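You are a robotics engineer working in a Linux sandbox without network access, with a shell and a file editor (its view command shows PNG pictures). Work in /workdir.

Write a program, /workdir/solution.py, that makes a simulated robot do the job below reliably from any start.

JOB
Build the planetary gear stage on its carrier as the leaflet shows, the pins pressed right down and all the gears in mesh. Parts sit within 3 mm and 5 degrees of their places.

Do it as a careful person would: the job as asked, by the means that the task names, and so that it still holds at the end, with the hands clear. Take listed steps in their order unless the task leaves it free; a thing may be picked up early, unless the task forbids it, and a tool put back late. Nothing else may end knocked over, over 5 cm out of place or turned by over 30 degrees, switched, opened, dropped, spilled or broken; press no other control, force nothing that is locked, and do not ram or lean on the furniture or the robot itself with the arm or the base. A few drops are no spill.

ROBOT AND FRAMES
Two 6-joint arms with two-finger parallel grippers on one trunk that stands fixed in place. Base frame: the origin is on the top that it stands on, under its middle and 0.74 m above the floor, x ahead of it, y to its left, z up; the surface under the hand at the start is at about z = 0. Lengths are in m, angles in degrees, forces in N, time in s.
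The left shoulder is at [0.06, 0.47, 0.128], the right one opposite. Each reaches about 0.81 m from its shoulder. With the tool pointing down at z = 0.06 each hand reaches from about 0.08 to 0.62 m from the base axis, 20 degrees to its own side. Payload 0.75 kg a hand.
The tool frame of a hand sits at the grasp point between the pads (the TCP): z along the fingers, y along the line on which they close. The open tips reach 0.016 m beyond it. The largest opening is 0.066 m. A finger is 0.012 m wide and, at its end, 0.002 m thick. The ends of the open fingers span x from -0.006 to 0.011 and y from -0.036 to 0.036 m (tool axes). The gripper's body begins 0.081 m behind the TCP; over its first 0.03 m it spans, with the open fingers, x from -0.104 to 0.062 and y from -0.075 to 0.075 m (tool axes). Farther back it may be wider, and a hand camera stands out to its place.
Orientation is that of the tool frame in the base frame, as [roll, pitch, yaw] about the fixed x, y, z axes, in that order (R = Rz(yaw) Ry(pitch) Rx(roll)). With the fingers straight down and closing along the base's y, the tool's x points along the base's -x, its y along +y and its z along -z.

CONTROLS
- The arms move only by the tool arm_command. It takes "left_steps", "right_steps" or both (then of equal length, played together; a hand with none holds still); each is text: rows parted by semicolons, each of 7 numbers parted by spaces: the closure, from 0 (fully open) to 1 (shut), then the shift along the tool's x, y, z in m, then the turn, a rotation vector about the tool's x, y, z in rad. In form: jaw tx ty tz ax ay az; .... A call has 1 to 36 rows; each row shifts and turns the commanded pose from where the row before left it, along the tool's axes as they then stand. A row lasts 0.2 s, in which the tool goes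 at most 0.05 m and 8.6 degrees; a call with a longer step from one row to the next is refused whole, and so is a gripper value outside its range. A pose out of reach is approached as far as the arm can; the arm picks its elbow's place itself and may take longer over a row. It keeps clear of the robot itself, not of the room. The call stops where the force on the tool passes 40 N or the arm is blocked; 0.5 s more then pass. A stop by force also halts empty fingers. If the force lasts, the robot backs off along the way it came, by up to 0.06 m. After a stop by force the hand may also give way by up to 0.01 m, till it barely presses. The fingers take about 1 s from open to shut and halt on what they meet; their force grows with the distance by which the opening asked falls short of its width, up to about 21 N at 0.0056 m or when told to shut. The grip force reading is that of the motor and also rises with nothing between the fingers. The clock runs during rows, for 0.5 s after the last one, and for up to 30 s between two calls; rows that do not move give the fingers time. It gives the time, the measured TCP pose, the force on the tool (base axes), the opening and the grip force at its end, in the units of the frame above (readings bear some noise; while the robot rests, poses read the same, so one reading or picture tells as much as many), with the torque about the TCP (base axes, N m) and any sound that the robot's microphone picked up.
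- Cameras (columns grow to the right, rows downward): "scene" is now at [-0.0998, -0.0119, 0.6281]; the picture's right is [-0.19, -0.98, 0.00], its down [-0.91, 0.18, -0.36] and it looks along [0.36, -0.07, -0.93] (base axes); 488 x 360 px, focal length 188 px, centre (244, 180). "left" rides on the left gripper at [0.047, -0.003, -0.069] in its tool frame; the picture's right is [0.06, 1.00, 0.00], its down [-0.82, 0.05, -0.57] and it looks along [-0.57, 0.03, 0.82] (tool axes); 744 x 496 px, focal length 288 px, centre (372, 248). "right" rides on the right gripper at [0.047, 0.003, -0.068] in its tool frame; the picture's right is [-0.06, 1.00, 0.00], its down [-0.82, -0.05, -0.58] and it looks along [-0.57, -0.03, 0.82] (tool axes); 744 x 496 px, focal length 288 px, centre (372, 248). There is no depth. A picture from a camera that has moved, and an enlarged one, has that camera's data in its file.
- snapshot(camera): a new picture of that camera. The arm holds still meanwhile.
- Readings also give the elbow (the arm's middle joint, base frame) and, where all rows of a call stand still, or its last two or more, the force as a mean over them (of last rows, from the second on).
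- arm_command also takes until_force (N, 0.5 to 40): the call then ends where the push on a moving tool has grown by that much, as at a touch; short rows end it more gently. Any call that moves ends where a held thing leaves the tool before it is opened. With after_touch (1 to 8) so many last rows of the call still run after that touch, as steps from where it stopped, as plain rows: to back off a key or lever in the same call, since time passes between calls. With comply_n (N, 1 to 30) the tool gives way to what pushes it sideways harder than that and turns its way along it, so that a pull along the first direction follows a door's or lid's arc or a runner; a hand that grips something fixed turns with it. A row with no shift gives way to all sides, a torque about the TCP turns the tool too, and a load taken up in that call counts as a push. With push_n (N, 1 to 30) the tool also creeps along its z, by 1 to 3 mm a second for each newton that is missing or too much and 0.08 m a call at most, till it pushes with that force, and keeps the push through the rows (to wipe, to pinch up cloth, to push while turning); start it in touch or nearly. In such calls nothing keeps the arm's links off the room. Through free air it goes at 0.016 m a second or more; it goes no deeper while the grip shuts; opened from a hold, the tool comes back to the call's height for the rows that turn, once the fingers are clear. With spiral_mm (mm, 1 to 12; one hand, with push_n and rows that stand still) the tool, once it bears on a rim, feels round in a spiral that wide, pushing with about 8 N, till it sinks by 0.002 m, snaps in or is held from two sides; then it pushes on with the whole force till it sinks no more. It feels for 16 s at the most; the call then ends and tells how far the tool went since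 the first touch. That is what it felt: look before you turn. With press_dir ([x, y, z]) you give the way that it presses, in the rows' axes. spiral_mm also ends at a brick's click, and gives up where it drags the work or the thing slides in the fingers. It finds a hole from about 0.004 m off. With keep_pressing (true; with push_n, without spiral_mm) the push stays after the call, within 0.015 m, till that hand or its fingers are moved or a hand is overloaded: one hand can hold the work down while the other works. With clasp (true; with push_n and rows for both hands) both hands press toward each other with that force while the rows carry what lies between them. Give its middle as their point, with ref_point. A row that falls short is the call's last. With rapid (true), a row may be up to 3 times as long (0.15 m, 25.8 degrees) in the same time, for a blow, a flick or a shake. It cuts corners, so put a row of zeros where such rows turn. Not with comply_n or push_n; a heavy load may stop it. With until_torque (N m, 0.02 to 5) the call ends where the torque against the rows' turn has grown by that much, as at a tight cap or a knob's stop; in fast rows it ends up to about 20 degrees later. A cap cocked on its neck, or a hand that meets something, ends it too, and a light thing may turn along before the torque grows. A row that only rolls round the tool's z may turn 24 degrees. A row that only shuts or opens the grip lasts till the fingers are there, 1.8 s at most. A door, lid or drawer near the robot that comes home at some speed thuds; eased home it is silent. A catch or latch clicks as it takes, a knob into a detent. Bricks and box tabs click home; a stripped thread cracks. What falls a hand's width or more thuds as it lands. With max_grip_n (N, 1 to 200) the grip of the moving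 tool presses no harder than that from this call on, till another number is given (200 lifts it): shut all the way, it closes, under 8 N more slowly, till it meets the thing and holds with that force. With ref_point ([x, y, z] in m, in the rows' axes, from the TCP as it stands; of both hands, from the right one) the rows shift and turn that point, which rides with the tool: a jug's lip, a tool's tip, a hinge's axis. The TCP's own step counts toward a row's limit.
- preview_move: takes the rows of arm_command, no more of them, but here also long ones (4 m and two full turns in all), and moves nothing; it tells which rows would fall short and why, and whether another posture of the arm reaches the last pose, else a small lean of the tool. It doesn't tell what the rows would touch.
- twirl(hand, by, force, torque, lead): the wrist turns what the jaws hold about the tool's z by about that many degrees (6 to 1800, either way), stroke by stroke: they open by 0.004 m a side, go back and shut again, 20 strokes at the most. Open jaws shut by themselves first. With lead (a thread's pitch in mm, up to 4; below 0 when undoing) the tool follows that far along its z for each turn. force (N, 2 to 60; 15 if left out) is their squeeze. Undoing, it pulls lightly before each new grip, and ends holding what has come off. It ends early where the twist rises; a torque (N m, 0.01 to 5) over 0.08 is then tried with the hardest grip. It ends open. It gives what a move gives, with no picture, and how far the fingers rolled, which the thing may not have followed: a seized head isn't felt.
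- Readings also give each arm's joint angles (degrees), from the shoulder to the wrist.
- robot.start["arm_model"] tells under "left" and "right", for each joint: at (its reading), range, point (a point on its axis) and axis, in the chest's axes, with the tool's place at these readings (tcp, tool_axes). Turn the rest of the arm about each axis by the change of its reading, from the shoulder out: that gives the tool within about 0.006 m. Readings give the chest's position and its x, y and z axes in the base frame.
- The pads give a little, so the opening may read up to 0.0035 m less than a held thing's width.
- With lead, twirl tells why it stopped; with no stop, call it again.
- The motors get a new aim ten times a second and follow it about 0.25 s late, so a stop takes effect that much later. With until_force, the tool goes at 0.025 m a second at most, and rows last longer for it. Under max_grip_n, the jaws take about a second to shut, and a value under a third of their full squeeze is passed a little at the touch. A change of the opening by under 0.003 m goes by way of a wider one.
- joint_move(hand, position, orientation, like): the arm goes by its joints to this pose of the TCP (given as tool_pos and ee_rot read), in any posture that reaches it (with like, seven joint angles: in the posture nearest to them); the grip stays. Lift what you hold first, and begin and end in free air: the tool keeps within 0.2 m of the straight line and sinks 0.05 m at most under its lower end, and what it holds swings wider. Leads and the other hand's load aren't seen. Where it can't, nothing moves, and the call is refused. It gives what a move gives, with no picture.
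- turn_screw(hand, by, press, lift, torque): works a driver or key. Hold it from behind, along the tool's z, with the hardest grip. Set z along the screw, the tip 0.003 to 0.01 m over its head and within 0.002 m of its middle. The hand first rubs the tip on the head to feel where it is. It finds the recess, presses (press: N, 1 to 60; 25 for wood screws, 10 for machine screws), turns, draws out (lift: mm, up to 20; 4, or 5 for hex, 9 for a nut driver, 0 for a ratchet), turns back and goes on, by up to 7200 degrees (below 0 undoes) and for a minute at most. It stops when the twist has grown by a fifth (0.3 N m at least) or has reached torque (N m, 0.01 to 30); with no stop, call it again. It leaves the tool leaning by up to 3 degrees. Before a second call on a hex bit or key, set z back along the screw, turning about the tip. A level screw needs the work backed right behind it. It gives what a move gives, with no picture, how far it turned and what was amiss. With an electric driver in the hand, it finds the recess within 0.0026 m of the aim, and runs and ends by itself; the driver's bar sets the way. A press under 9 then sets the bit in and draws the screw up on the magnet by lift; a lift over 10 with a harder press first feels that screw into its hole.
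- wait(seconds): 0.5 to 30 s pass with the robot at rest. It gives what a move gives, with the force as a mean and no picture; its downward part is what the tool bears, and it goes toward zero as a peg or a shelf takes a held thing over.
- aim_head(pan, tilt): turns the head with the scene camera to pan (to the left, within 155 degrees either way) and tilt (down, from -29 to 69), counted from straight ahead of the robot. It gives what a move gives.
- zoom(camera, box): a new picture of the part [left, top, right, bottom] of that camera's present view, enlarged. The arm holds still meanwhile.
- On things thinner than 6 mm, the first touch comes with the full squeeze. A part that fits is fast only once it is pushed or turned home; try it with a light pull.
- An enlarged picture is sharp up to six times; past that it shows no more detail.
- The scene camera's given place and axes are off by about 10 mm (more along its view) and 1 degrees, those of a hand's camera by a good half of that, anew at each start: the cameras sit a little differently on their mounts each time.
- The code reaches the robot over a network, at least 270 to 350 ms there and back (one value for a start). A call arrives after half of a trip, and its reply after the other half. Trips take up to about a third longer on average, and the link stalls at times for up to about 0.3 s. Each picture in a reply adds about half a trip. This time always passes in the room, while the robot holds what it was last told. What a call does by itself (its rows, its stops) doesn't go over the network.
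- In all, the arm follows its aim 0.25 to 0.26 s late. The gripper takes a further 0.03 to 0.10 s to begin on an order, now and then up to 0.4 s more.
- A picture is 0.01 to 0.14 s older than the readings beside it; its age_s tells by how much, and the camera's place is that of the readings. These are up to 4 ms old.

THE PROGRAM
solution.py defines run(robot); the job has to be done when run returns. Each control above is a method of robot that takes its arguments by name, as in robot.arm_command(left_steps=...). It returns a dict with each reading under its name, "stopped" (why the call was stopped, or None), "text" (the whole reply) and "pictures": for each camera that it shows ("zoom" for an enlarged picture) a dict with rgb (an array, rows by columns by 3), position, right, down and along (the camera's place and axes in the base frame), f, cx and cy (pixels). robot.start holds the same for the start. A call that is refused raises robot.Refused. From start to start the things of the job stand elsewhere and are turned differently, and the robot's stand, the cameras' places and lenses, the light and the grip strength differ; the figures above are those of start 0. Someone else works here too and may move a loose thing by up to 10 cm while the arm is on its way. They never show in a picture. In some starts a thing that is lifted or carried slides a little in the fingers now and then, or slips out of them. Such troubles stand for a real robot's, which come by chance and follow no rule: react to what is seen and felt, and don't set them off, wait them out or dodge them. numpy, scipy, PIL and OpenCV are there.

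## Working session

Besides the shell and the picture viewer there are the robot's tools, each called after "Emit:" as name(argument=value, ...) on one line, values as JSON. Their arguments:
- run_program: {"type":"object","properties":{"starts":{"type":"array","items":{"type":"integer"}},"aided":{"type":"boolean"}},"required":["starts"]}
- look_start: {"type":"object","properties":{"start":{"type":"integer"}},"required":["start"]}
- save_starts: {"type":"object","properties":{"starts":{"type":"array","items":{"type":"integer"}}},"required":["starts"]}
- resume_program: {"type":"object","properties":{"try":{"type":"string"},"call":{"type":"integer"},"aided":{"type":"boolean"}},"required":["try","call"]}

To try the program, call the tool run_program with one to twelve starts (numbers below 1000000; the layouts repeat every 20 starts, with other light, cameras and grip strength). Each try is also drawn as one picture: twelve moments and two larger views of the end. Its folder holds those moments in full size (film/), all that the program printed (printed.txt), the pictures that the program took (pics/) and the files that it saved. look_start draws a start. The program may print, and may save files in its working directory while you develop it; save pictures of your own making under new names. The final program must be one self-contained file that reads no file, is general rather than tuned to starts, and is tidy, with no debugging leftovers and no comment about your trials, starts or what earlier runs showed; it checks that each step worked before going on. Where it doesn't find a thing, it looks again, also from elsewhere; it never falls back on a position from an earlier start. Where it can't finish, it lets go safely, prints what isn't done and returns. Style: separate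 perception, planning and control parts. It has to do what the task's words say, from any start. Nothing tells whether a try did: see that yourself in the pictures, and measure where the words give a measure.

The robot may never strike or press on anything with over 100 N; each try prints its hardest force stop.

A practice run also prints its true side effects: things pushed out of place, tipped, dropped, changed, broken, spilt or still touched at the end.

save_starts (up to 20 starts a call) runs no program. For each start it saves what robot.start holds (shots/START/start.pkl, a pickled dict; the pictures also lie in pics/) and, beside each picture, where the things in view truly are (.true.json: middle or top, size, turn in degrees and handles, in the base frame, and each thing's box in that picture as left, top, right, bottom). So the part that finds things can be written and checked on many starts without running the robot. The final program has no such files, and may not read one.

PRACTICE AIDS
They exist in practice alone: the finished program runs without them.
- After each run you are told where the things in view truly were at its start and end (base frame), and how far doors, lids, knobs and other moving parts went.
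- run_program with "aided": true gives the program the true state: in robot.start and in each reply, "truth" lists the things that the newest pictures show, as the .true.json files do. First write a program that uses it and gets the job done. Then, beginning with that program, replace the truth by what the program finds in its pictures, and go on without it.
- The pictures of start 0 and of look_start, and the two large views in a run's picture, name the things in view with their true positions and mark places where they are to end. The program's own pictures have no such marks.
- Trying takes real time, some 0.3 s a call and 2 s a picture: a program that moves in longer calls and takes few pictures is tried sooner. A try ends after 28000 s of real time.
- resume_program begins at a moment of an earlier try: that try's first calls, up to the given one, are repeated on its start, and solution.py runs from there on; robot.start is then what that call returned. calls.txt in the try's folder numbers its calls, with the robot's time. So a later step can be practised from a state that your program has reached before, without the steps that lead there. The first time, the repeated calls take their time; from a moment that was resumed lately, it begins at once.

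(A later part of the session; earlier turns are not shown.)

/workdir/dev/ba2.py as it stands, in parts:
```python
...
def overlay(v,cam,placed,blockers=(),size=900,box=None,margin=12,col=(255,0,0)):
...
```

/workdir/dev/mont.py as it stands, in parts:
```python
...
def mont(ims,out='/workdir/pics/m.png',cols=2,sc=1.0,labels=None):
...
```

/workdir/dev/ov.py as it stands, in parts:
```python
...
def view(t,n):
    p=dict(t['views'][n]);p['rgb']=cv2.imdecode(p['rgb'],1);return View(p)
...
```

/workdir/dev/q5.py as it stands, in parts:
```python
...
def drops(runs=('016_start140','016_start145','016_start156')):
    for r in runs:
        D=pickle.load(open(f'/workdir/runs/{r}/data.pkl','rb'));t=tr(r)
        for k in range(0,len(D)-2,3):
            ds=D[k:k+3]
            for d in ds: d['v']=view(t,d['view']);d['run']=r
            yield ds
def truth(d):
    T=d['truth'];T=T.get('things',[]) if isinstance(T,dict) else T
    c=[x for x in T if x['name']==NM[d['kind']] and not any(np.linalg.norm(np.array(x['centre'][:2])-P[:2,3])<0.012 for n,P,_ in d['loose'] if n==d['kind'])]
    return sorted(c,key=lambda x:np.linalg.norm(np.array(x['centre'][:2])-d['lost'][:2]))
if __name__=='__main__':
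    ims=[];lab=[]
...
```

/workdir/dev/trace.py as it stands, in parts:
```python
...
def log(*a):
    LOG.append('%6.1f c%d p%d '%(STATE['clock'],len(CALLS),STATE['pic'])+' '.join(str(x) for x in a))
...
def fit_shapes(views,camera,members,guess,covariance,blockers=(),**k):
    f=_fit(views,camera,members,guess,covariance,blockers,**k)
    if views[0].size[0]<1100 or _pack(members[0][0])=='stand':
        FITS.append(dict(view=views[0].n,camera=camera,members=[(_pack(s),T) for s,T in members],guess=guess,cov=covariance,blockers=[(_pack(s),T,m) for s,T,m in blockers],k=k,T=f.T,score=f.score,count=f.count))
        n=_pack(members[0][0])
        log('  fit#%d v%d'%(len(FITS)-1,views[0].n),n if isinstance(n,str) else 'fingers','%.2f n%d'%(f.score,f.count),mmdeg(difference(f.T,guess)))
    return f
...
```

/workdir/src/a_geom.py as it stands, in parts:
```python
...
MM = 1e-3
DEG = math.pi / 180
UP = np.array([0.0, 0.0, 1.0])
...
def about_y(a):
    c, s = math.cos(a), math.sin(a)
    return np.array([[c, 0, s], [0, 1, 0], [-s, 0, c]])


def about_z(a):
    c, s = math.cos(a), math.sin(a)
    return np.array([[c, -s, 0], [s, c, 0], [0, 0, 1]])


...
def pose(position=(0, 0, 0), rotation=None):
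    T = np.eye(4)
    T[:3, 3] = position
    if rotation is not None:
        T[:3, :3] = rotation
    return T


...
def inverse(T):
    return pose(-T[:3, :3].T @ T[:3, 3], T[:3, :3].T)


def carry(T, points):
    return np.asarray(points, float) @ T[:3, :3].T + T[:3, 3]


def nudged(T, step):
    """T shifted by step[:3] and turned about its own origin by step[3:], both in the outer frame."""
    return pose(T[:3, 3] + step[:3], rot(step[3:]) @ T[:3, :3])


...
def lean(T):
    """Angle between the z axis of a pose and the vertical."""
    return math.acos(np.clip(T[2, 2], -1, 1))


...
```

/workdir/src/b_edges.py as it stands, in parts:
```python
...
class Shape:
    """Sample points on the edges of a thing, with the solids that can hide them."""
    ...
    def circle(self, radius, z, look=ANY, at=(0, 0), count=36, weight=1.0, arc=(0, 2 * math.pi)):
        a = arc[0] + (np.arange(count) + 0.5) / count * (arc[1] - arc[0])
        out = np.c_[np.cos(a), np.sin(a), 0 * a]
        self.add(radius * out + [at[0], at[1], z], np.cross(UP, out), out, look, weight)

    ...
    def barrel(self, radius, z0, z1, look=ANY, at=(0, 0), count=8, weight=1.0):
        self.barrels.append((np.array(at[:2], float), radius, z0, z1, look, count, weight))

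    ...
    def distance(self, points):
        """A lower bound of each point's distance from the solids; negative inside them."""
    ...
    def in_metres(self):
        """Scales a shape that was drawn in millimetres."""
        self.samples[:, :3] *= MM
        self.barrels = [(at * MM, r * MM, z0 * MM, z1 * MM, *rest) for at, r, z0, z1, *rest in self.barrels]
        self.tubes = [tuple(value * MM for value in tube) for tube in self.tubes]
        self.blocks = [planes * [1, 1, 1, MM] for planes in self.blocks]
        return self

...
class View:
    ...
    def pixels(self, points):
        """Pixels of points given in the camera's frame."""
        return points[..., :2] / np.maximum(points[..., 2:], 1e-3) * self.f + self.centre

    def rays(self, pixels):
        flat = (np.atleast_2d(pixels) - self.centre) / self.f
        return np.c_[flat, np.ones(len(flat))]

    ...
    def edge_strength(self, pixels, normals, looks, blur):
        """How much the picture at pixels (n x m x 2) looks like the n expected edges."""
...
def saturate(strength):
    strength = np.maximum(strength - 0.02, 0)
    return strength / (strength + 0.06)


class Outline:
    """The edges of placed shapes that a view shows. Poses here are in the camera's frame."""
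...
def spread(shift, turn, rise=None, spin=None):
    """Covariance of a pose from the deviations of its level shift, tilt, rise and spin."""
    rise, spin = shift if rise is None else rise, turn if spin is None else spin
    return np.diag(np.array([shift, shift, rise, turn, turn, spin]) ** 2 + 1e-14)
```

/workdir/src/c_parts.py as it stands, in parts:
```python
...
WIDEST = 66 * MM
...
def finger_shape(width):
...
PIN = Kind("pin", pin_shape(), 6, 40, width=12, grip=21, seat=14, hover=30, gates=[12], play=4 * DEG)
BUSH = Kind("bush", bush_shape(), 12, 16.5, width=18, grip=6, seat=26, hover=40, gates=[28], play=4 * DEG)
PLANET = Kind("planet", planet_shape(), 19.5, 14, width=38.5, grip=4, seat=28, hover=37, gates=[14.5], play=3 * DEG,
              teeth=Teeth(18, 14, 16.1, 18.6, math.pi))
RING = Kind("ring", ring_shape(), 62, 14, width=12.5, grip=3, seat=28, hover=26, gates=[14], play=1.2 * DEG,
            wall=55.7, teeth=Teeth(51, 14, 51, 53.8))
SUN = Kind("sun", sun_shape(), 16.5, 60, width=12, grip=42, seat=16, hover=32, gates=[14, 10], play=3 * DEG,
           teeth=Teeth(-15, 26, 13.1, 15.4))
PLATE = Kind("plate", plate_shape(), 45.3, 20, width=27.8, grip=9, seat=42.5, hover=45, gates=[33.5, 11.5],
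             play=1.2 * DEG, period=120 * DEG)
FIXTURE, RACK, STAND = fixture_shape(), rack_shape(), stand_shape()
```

View /workdir/pics/m.png

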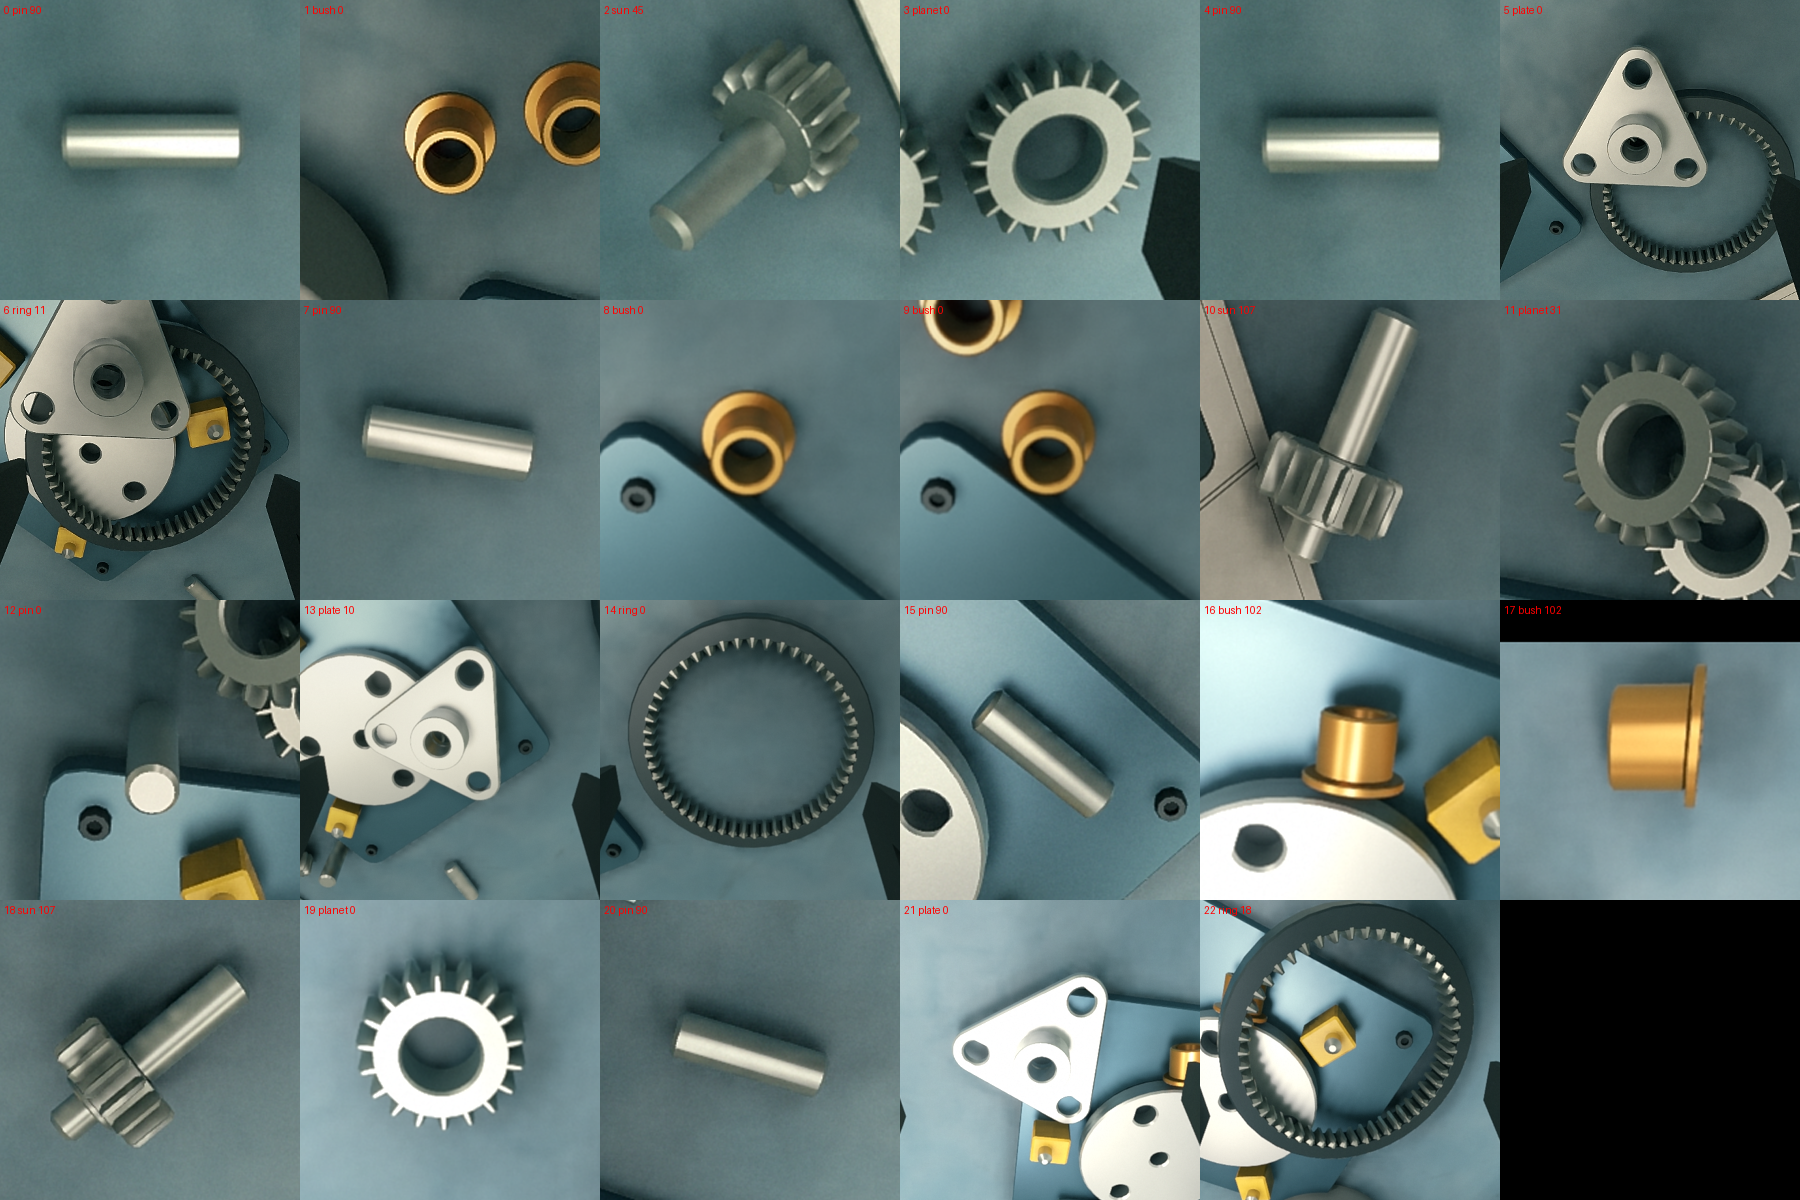

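```bash
cd /workdir/dev; cat > q6.py <<'EOF'
from q5 import *
import copy
K={k.name:k for k in(PIN,BUSH,PLANET,RING,SUN,PLATE)}
LY={'pin':90,'bush':102,'sun':107}
def side(name):
    s=Shape()
    if name=='sun':
        s.barrel(16.3,14,24,count=4);s.barrel(5,1.5,11,count=4);s.circle(5,0.8,count=16);s.circle(12.4,12,count=30)
    if name=='pin': s.circle(5.4,0,count=20)
    if name=='bush': s.circle(6.2,0,count=16)
    s.in_metres();o=copy.deepcopy(K[name].shape);o.samples=np.r_[o.samples,s.samples];o.barrels+=s.barrels
    return o
SIDE={n:side(n) for n in K}
def attitudes(kind):
    leans=[(0,1),(15,6),(30,8),(45,16)]+([(LY[kind.name],36)] if kind.name in LY else [])
    if kind.radius>0.03: leans=leans[:2]
    spins=np.arange(0,kind.period,12*DEG) if kind.period else [0]
    return [about_z(a)@about_y(l*DEG)@about_z(sp-a) for l,n in leans for a in np.arange(n)*2*np.pi/n for sp in spins]
def lowest(kind,R):
    return min((R[2,2]*z-outer*math.hypot(*R[2,:2])) for at,inner,outer,z0,z1 in kind.shape.tubes for z in(z0,z1))
def things(d):
    card=Shape();card.__dict__.update(d['card'])
    return [(FIXTURE,d['fixture']),(RACK,d['rack']),(card,pose())]+[(K[n].shape,T) for n,T,r in d['loose']]
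def shift_scores(o,reach):
    step=reach/12;s=np.arange(-reach,reach+step/2,step);shifts=np.stack(np.meshgrid(s,s),-1).reshape(-1,2)
    use=slice(None,None,1+len(o)//80)
    g=o.view.edge_strength(o.pixels[use,None]+shifts,o.normals[use],o.looks[use],3.0)
    sc=o.weights[use]@saturate(g)/o.weights[use].sum();k=sc.argmax();return sc[k],shifts[k]
def seek(d,spot,tile=0.04,n=1,keep=16):
    kind=K[d['kind']];sh=SIDE[d['kind']];v=d['v'];cam=d['camera'];back=inverse(cam);th=things(d)
    fingers=[(finger_shape(WIDEST),d['hand'],1*MM)]
    C=[];mid=UP*kind.height/2
    for dx,dy in itertools.product(np.arange(-n,n+1)*tile,repeat=2):
        at=spot*[1,1,0]+[dx,dy,0]
        col=at+np.arange(0,0.06,0.012)[:,None]*UP
        near=np.min([s.distance(carry(inverse(T),col+UP*0.0)) for s,T in th],0)
        hs=[0]+[z for z,g in zip(col[1:,2],near[1:]) if g<kind.radius*0.7+0.004]
        for h in hs:
            for R in attitudes(kind):
                T=pose(at+UP*(h-lowest(kind,R))-(R@mid)*[1,1,0],R)
                o=Outline(v,[(sh,back@T)])
                if len(o)<30: continue
                c=carry(back@T,mid);sc,s=shift_scores(o,0.55*tile*v.f/c[2])
                ray=cam[:3,:3]@v.rays(v.pixels(c)+s)[0];cz=carry(T,mid)
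                p=cam[:3,3]+ray*(cz[2]-cam[2,3])/ray[2]
                C.append((sc,nudged(T,np.r_[p-cz,0,0,0])))
    C.sort(key=lambda c:-c[0]);fits=[]
    for sc,T in C[:keep]:
        M=pose(mid);f=fit_shapes([v],cam,[(sh,inverse(M))],T@M,spread(4*MM,8*DEG,6*MM),fingers,reach=0.02)
        fits.append((f.score,f.count,f.T,sc))
    return sorted(fits,key=lambda f:-f[0]),len(C)
if __name__=='__main__':
  ims=[];rng=np.random.default_rng(0);vi=int(sys.argv[1])
  for k,ds in enumerate(drops()):
    d=ds[vi];c=truth(ds[1])
    if not c: continue
    c0=np.array(c[0]['centre']);t0=time.time()
    fits,n=seek(d,c0+np.r_[rng.uniform(-.04,.04,2),0])
    kind=K[d['kind']]
    e=[np.linalg.norm(f[2][:3,3]-c0) for f in fits];good=[f for f,x in zip(fits,e) if x<0.013];bad=[f for f,x in zip(fits,e) if x>=0.013]
    f=fits[0]
    print(k,d['kind'],c[0]['tilt'],'| best %.2f n%d'%f[:2],((f[2][:3,3]-c0)*1e3).round(1),'lean %.0f'%(lean(f[2])/DEG),'| good',len(good),'%.2f'%max([g[3] for g in good]+[0]),'bad %.2f %.2f'%(max([b[0] for b in bad]+[0]),max([b[3] for b in bad]+[0])),n,'%.1fs'%(time.time()-t0),flush=True)
    ims.append(overlay(d['v'],d['camera'],[(SIDE[d['kind']],f[2]@pose(-UP*kind.height/2))],size=300,margin=20))
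  mont(ims,cols=6,labels=list(map(str,range(len(ims)))))
EOF
python3 q6.py 1
```

```text
0 pin 90 | best 0.51 n97 [-0.6 -4.5 -0.9] lean 92 | good 7 0.65 bad 0.37 0.63 603 3.2s
1 bush 0 | best 0.76 n169 [-0.  -0.4 -1.8] lean 1 | good 16 0.89 bad 0.00 0.00 603 4.5s
2 sun 45 | best 0.40 n115 [-1.5 -0.2  0.9] lean 46 | good 4 0.43 bad 0.34 0.46 603 4.4s
3 planet 0 | best 0.78 n125 [-0.2 -0.4  0.2] lean 0 | good 10 0.84 bad 0.72 0.86 465 3.4s
4 pin 90 | best 0.49 n98 [-0.6 -3.6 -1.1] lean 92 | good 11 0.69 bad 0.31 0.62 603 3.4s
5 plate 0 | best 0.70 n272 [-7.5 -4.4 -2.9] lean 1 | good 12 0.83 bad 0.51 0.70 2800 19.6s
6 ring 11 | best 0.46 n202 [ 0.3 -1.8 -0.3] lean 11 | good 13 0.48 bad 0.37 0.47 315 2.5s
7 pin 90 | best 0.53 n98 [-0.1 -1.2 -0.8] lean 89 | good 8 0.63 bad 0.40 0.66 603 3.4s
8 bush 0 | best 0.72 n168 [-0.9  0.2  0.6] lean 1 | good 10 0.83 bad 0.26 0.77 1072 6.9s
9 bush 0 | best 0.72 n167 [-0.9  0.3  0.4] lean 1 | good 15 0.85 bad 0.37 0.77 938 6.5s
10 sun 107 | best 0.36 n66 [ 13.4 -80.9  36.8] lean 50 | good 4 0.55 bad 0.36 0.54 627 4.2s
11 planet 31 | best 0.68 n126 [-1.   0.8 -0.3] lean 31 | good 5 0.77 bad 0.64 0.84 651 2.9s
12 pin 0 | best 0.64 n40 [-1.7 10.8 -1.2] lean 26 | good 2 0.84 bad 0.52 0.78 938 3.5s
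13 plate 10 | best 0.64 n272 [-8.   0.5 -1.8] lean 12 | good 13 0.70 bad 0.41 0.56 2660 13.6s
14 ring 0 | best 0.37 n202 [-1.8 -0.5 -1.7] lean 3 | good 4 0.51 bad 0.28 0.55 63 0.5s
15 pin 90 | best 0.70 n82 [-14.5 -35.7   2.1] lean 32 | good 2 0.72 bad 0.70 0.83 1206 4.4s
16 bush 102 | best 0.54 n157 [-0.3 -3.6  6.6] lean 97 | good 8 0.68 bad 0.35 0.68 1943 9.4s
17 bush 102 | best 0.71 n169 [34.2 38.9  0.9] lean 1 | good 1 0.72 bad 0.71 0.82 451 2.2s
18 sun 107 | best 0.39 n107 [-17.   70.1  38.5] lean 7 | good 0 0.00 bad 0.39 0.71 778 3.4s
19 planet 0 | best 0.68 n125 [ 2.7 -3.1  4.5] lean 1 | good 16 0.87 bad 0.00 0.00 341 1.5s
20 pin 90 | best 0.70 n98 [ 42.4 -87.1   8.4] lean 91 | good 0 0.00 bad 0.70 0.76 871 3.1s
21 plate 0 | best 0.61 n272 [ 3.5  6.  -0.1] lean 0 | good 14 0.67 bad 0.34 0.55 2170 10.4s
22 ring 18 | best 0.36 n208 [-1.1  0.3 -4. ] lean 16 | good 12 0.53 bad 0.22 0.51 315 1.6s
```

View /workdir/pics/m.png

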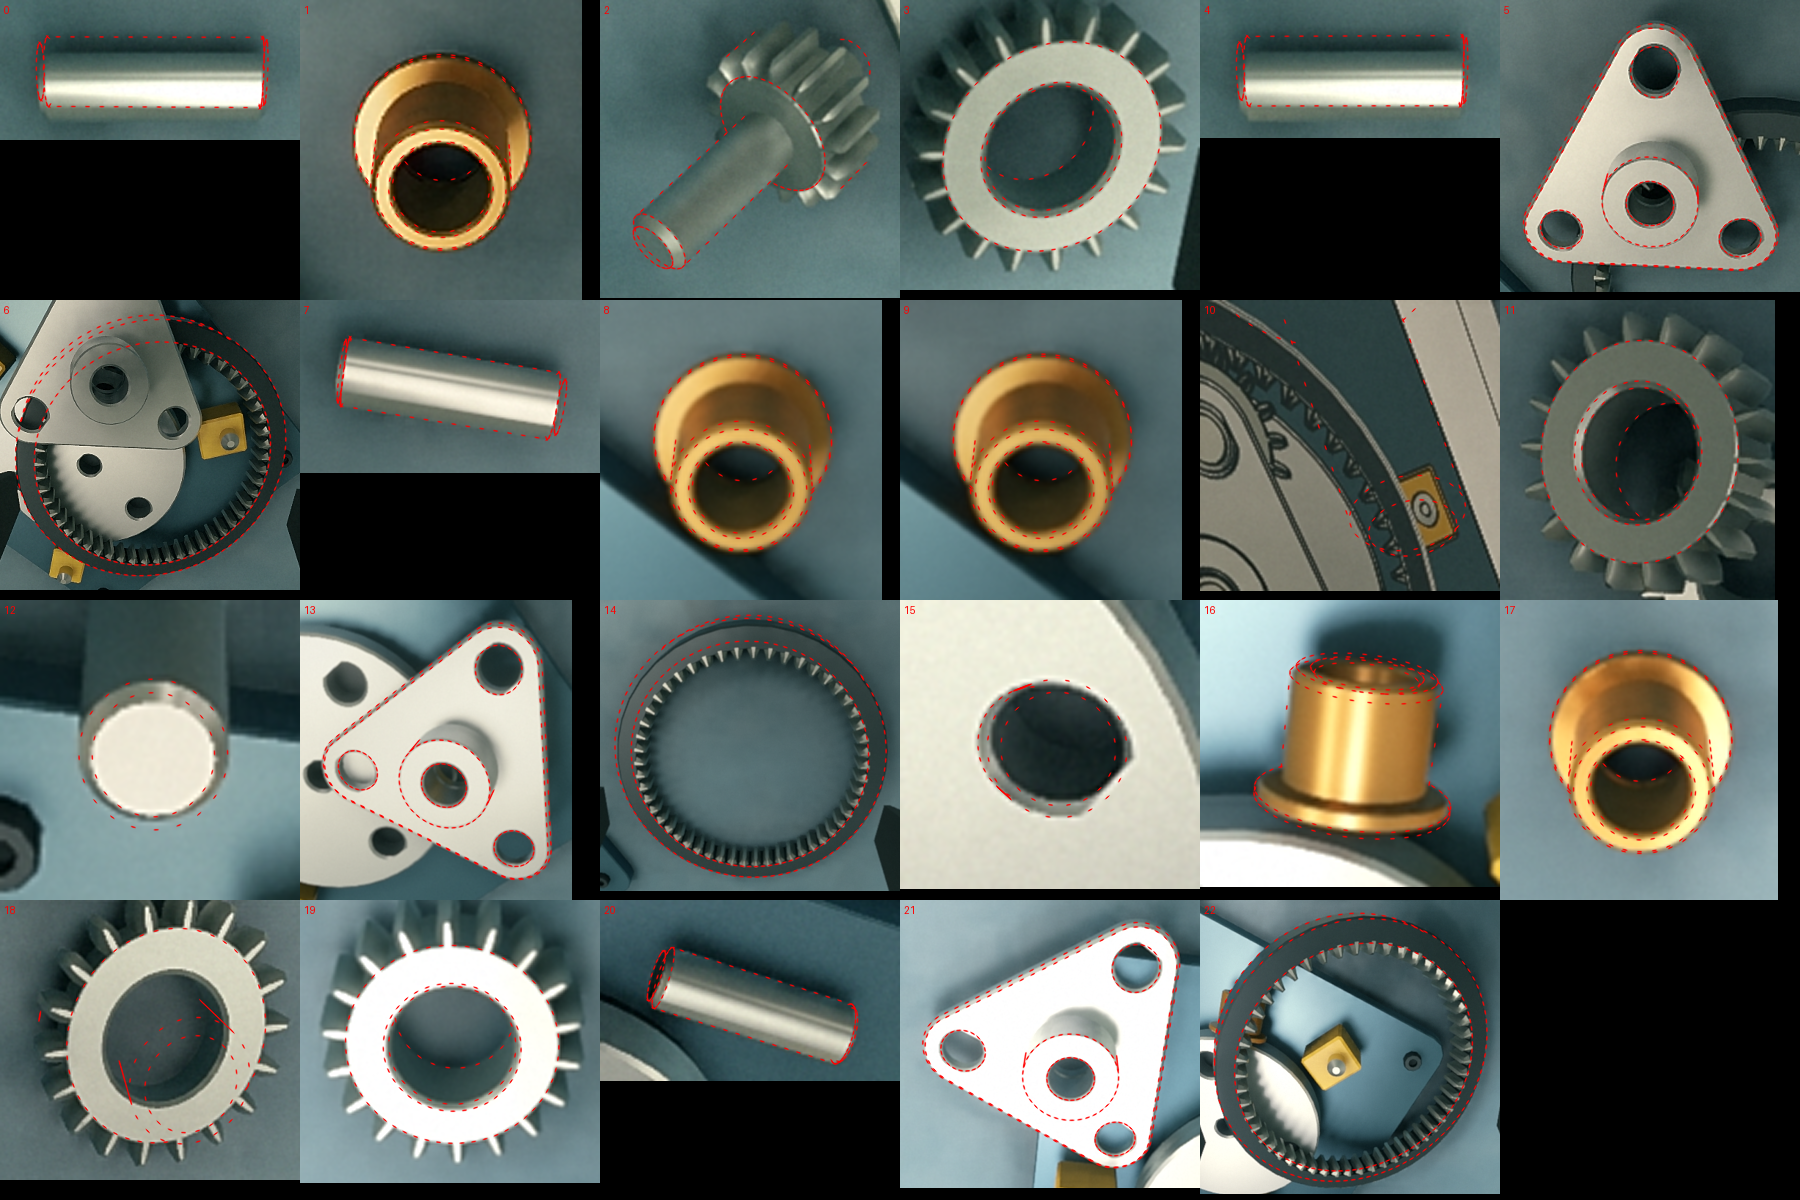

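```bash
cd /workdir; grep -l "left the tool" runs/*/log.txt runs/*/calls.txt 2>/dev/null; for r in $(grep -l "STOPPED.*left the tool" runs/01[0-5]*/log.txt); do echo == $r; grep -B5 -A6 -m1 "STOPPED.*left the tool" $r | sed 's/array//g; s/  */ /g' | cut -c1-260; done; python3 - <<'EOF'
import pickle,glob,numpy as np,re
# slides: change of the grip at each held fit
for f in sorted(glob.glob('/workdir/runs/015*/log.txt')):
    L=open(f).read().split('\n');out=[];k=0
    for i,l in enumerate(L):
        if ' pick -> ' in l: k=0
        if '_sight_work ->' in l: k+=1
        m=re.search(r'fit#\d+ v\d+ (pin|bush|planet|sun|ring|plate) (\S+) n\d+ \[(.*)\]',l)
        if m:
            v=np.array(m[3].split(),float)
            if np.linalg.norm(v[:3])>5 or abs(v[4])>8: out.append((m[1],k,v.round().tolist()))
    print(f[14:-8],out[:6])
EOF
```

```text
runs/013_start6/log.txt
runs/015_start132/log.txt
runs/016_start140/log.txt
runs/016_start145/log.txt
runs/016_start156/log.txt
== runs/013_start6/log.txt
 370.8 c164 p44 fit#63 v40 planet 0.73 n127 [ 0.11 -0.21 -0.83 0.01 -0.07 0. ]
 373.8 c166 p45 fit#64 v41 planet 0.75 n126 [ 0.04 0.25 -0.02 0.1 0.13 -0. ]
 375.9 c167 p45 poise -> (True, ([ 0.19, -0.46, 0. , 0.07, 0.07, 0.3 ]), 'h -0.8', {'tries': 4})
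 377.6 c168 p45 set_fingers -> 0.0 -> 38.1
 379.8 c169 p45 pick -> [ 0.04 0. -0.77 -0.01 -0.29 -0.3 ]
 384.0 c170 p45 STOPPED stopped in row 16 (right hand): the held thing left the tool; the commanded pose is now the measured one
 384.0 c170 p45 TEXT ['stopped in row 16 (right hand): the held thing left the tool; the commanded pose is now the measured one']
 384.0 c170 p45 travel TROUBLE the right arm was stopped on its way
 384.0 c170 p45 install TROUBLE the right arm was stopped on its way
 385.6 c171 p45 set_fingers -> 10.0 -> 10.1
 388.9 c172 p45 travel -> ('right', ([-0.71, -4.98, 8.28, 2.15, -0.3 , 0.23]), 'q', ([ 83., -10., 80., 1., 106., 2.]))
 397.2 c181 p52 fit#65 v43 stand 0.88 n116 [-3.38 -3.23 22.3 -0.09 -0.33 0.38]
== runs/015_start132/log.txt
 727.1 c319 p78 fit#185 v74 plate 0.68 n272 [-0.82 -0.11 0.4 0.52 -0.31 0.32]
 730.2 c321 p79 fit#186 v75 plate 0.64 n233 [ 0. -0.25 -0.38 0.47 -0.38 -0.04]
 733.7 c323 p79 poise -> (True, ([ 0.11, -0.79, -0. , -0.29, -0.49, 0.33]), 'h 0.3', {'tries': 4})
 735.4 c324 p79 set_fingers -> 0.0 -> 27.2
 737.4 c325 p79 pick -> [-0.43 0. 0.32 -0.05 -0.47 -0.33]
 741.6 c326 p79 STOPPED stopped in row 16 (left hand): the held thing left the tool; the commanded pose is now the measured one
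 741.6 c326 p79 TEXT ['stopped in row 16 (left hand): the held thing left the tool; the commanded pose is now the measured one']
 741.6 c326 p79 travel TROUBLE the left arm was stopped on its way
 741.6 c326 p79 install TROUBLE the left arm was stopped on its way
 743.1 c327 p79 set_fingers -> 10.0 -> 10.0
 747.2 c328 p79 travel -> ('left', ([-0.4 , 4.85, 7.2 , -1.31, -0.89, 0.38]), 'q', ([-57., -10., 81., 0., 106., 2.]))
 753.6 c337 p86 fit#187 v77 stand 0.89 n116 [-14.2 -1.55 1.01 -0.16 -0.15 0.41]
015_start120 [('bush', 2, [2.0, 3.0, -3.0, -0.0, 0.0, 0.0])]
015_start121 [('bush', 2, [-5.0, -4.0, -1.0, -0.0, 0.0, 0.0]), ('bush', 2, [-4.0, -4.0, -1.0, -0.0, 0.0, 0.0])]
015_start122 []
015_start124 [('bush', 2, [1.0, 3.0, -6.0, -0.0, -0.0, -0.0])]
015_start127 [('bush', 2, [4.0, 4.0, -6.0, -0.0, 0.0, 0.0])]
015_start128 [('pin', 0, [3.0, -1.0, 13.0, 3.0, 15.0, 0.0])]
015_start129 []
015_start130 []
015_start131 []
015_start132 [('sun', 0, [0.0, -0.0, 7.0, 0.0, -1.0, 0.0]), ('sun', 0, [0.0, -0.0, 8.0, 0.0, -1.0, 0.0]), ('plate', 0, [1.0, -7.0, 0.0, 0.0, -0.0, 2.0])]
015_start3 []
015_start5 []
```

```bash
cd /workdir/dev; cat > q7.py <<'EOF'
from q5 import *
ims=[];lab=[]
for k,ds in enumerate(drops()):
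    if k not in(0,2,4,7,10,11,12,15,16,18,20,22): continue
    for d in ds[1:]:
        c=truth(ds[1]);p=d['v'].pixels(carry(inverse(d['camera']),c[0]['centre']));s=230 if d['kind'] in('ring','plate') else 130
        M=np.array([[150/s,0,150-p[0]*150/s],[0,150/s,150-p[1]*150/s]])
        w=cv2.GaussianBlur(d['v'].channels[...,1],(0,0),1.0);w=w-np.percentile(w,30)
        ims.append(cv2.warpAffine(cv2.applyColorMap(np.clip(w/0.3*255+60,0,255).astype(np.uint8),cv2.COLORMAP_TURBO)[...,::-1].copy(),M,(300,300)));lab.append('%d %s'%(k,d['kind']))
mont(ims,cols=6,labels=lab)
EOF
python3 q7.py
```

```text
(no output)
```

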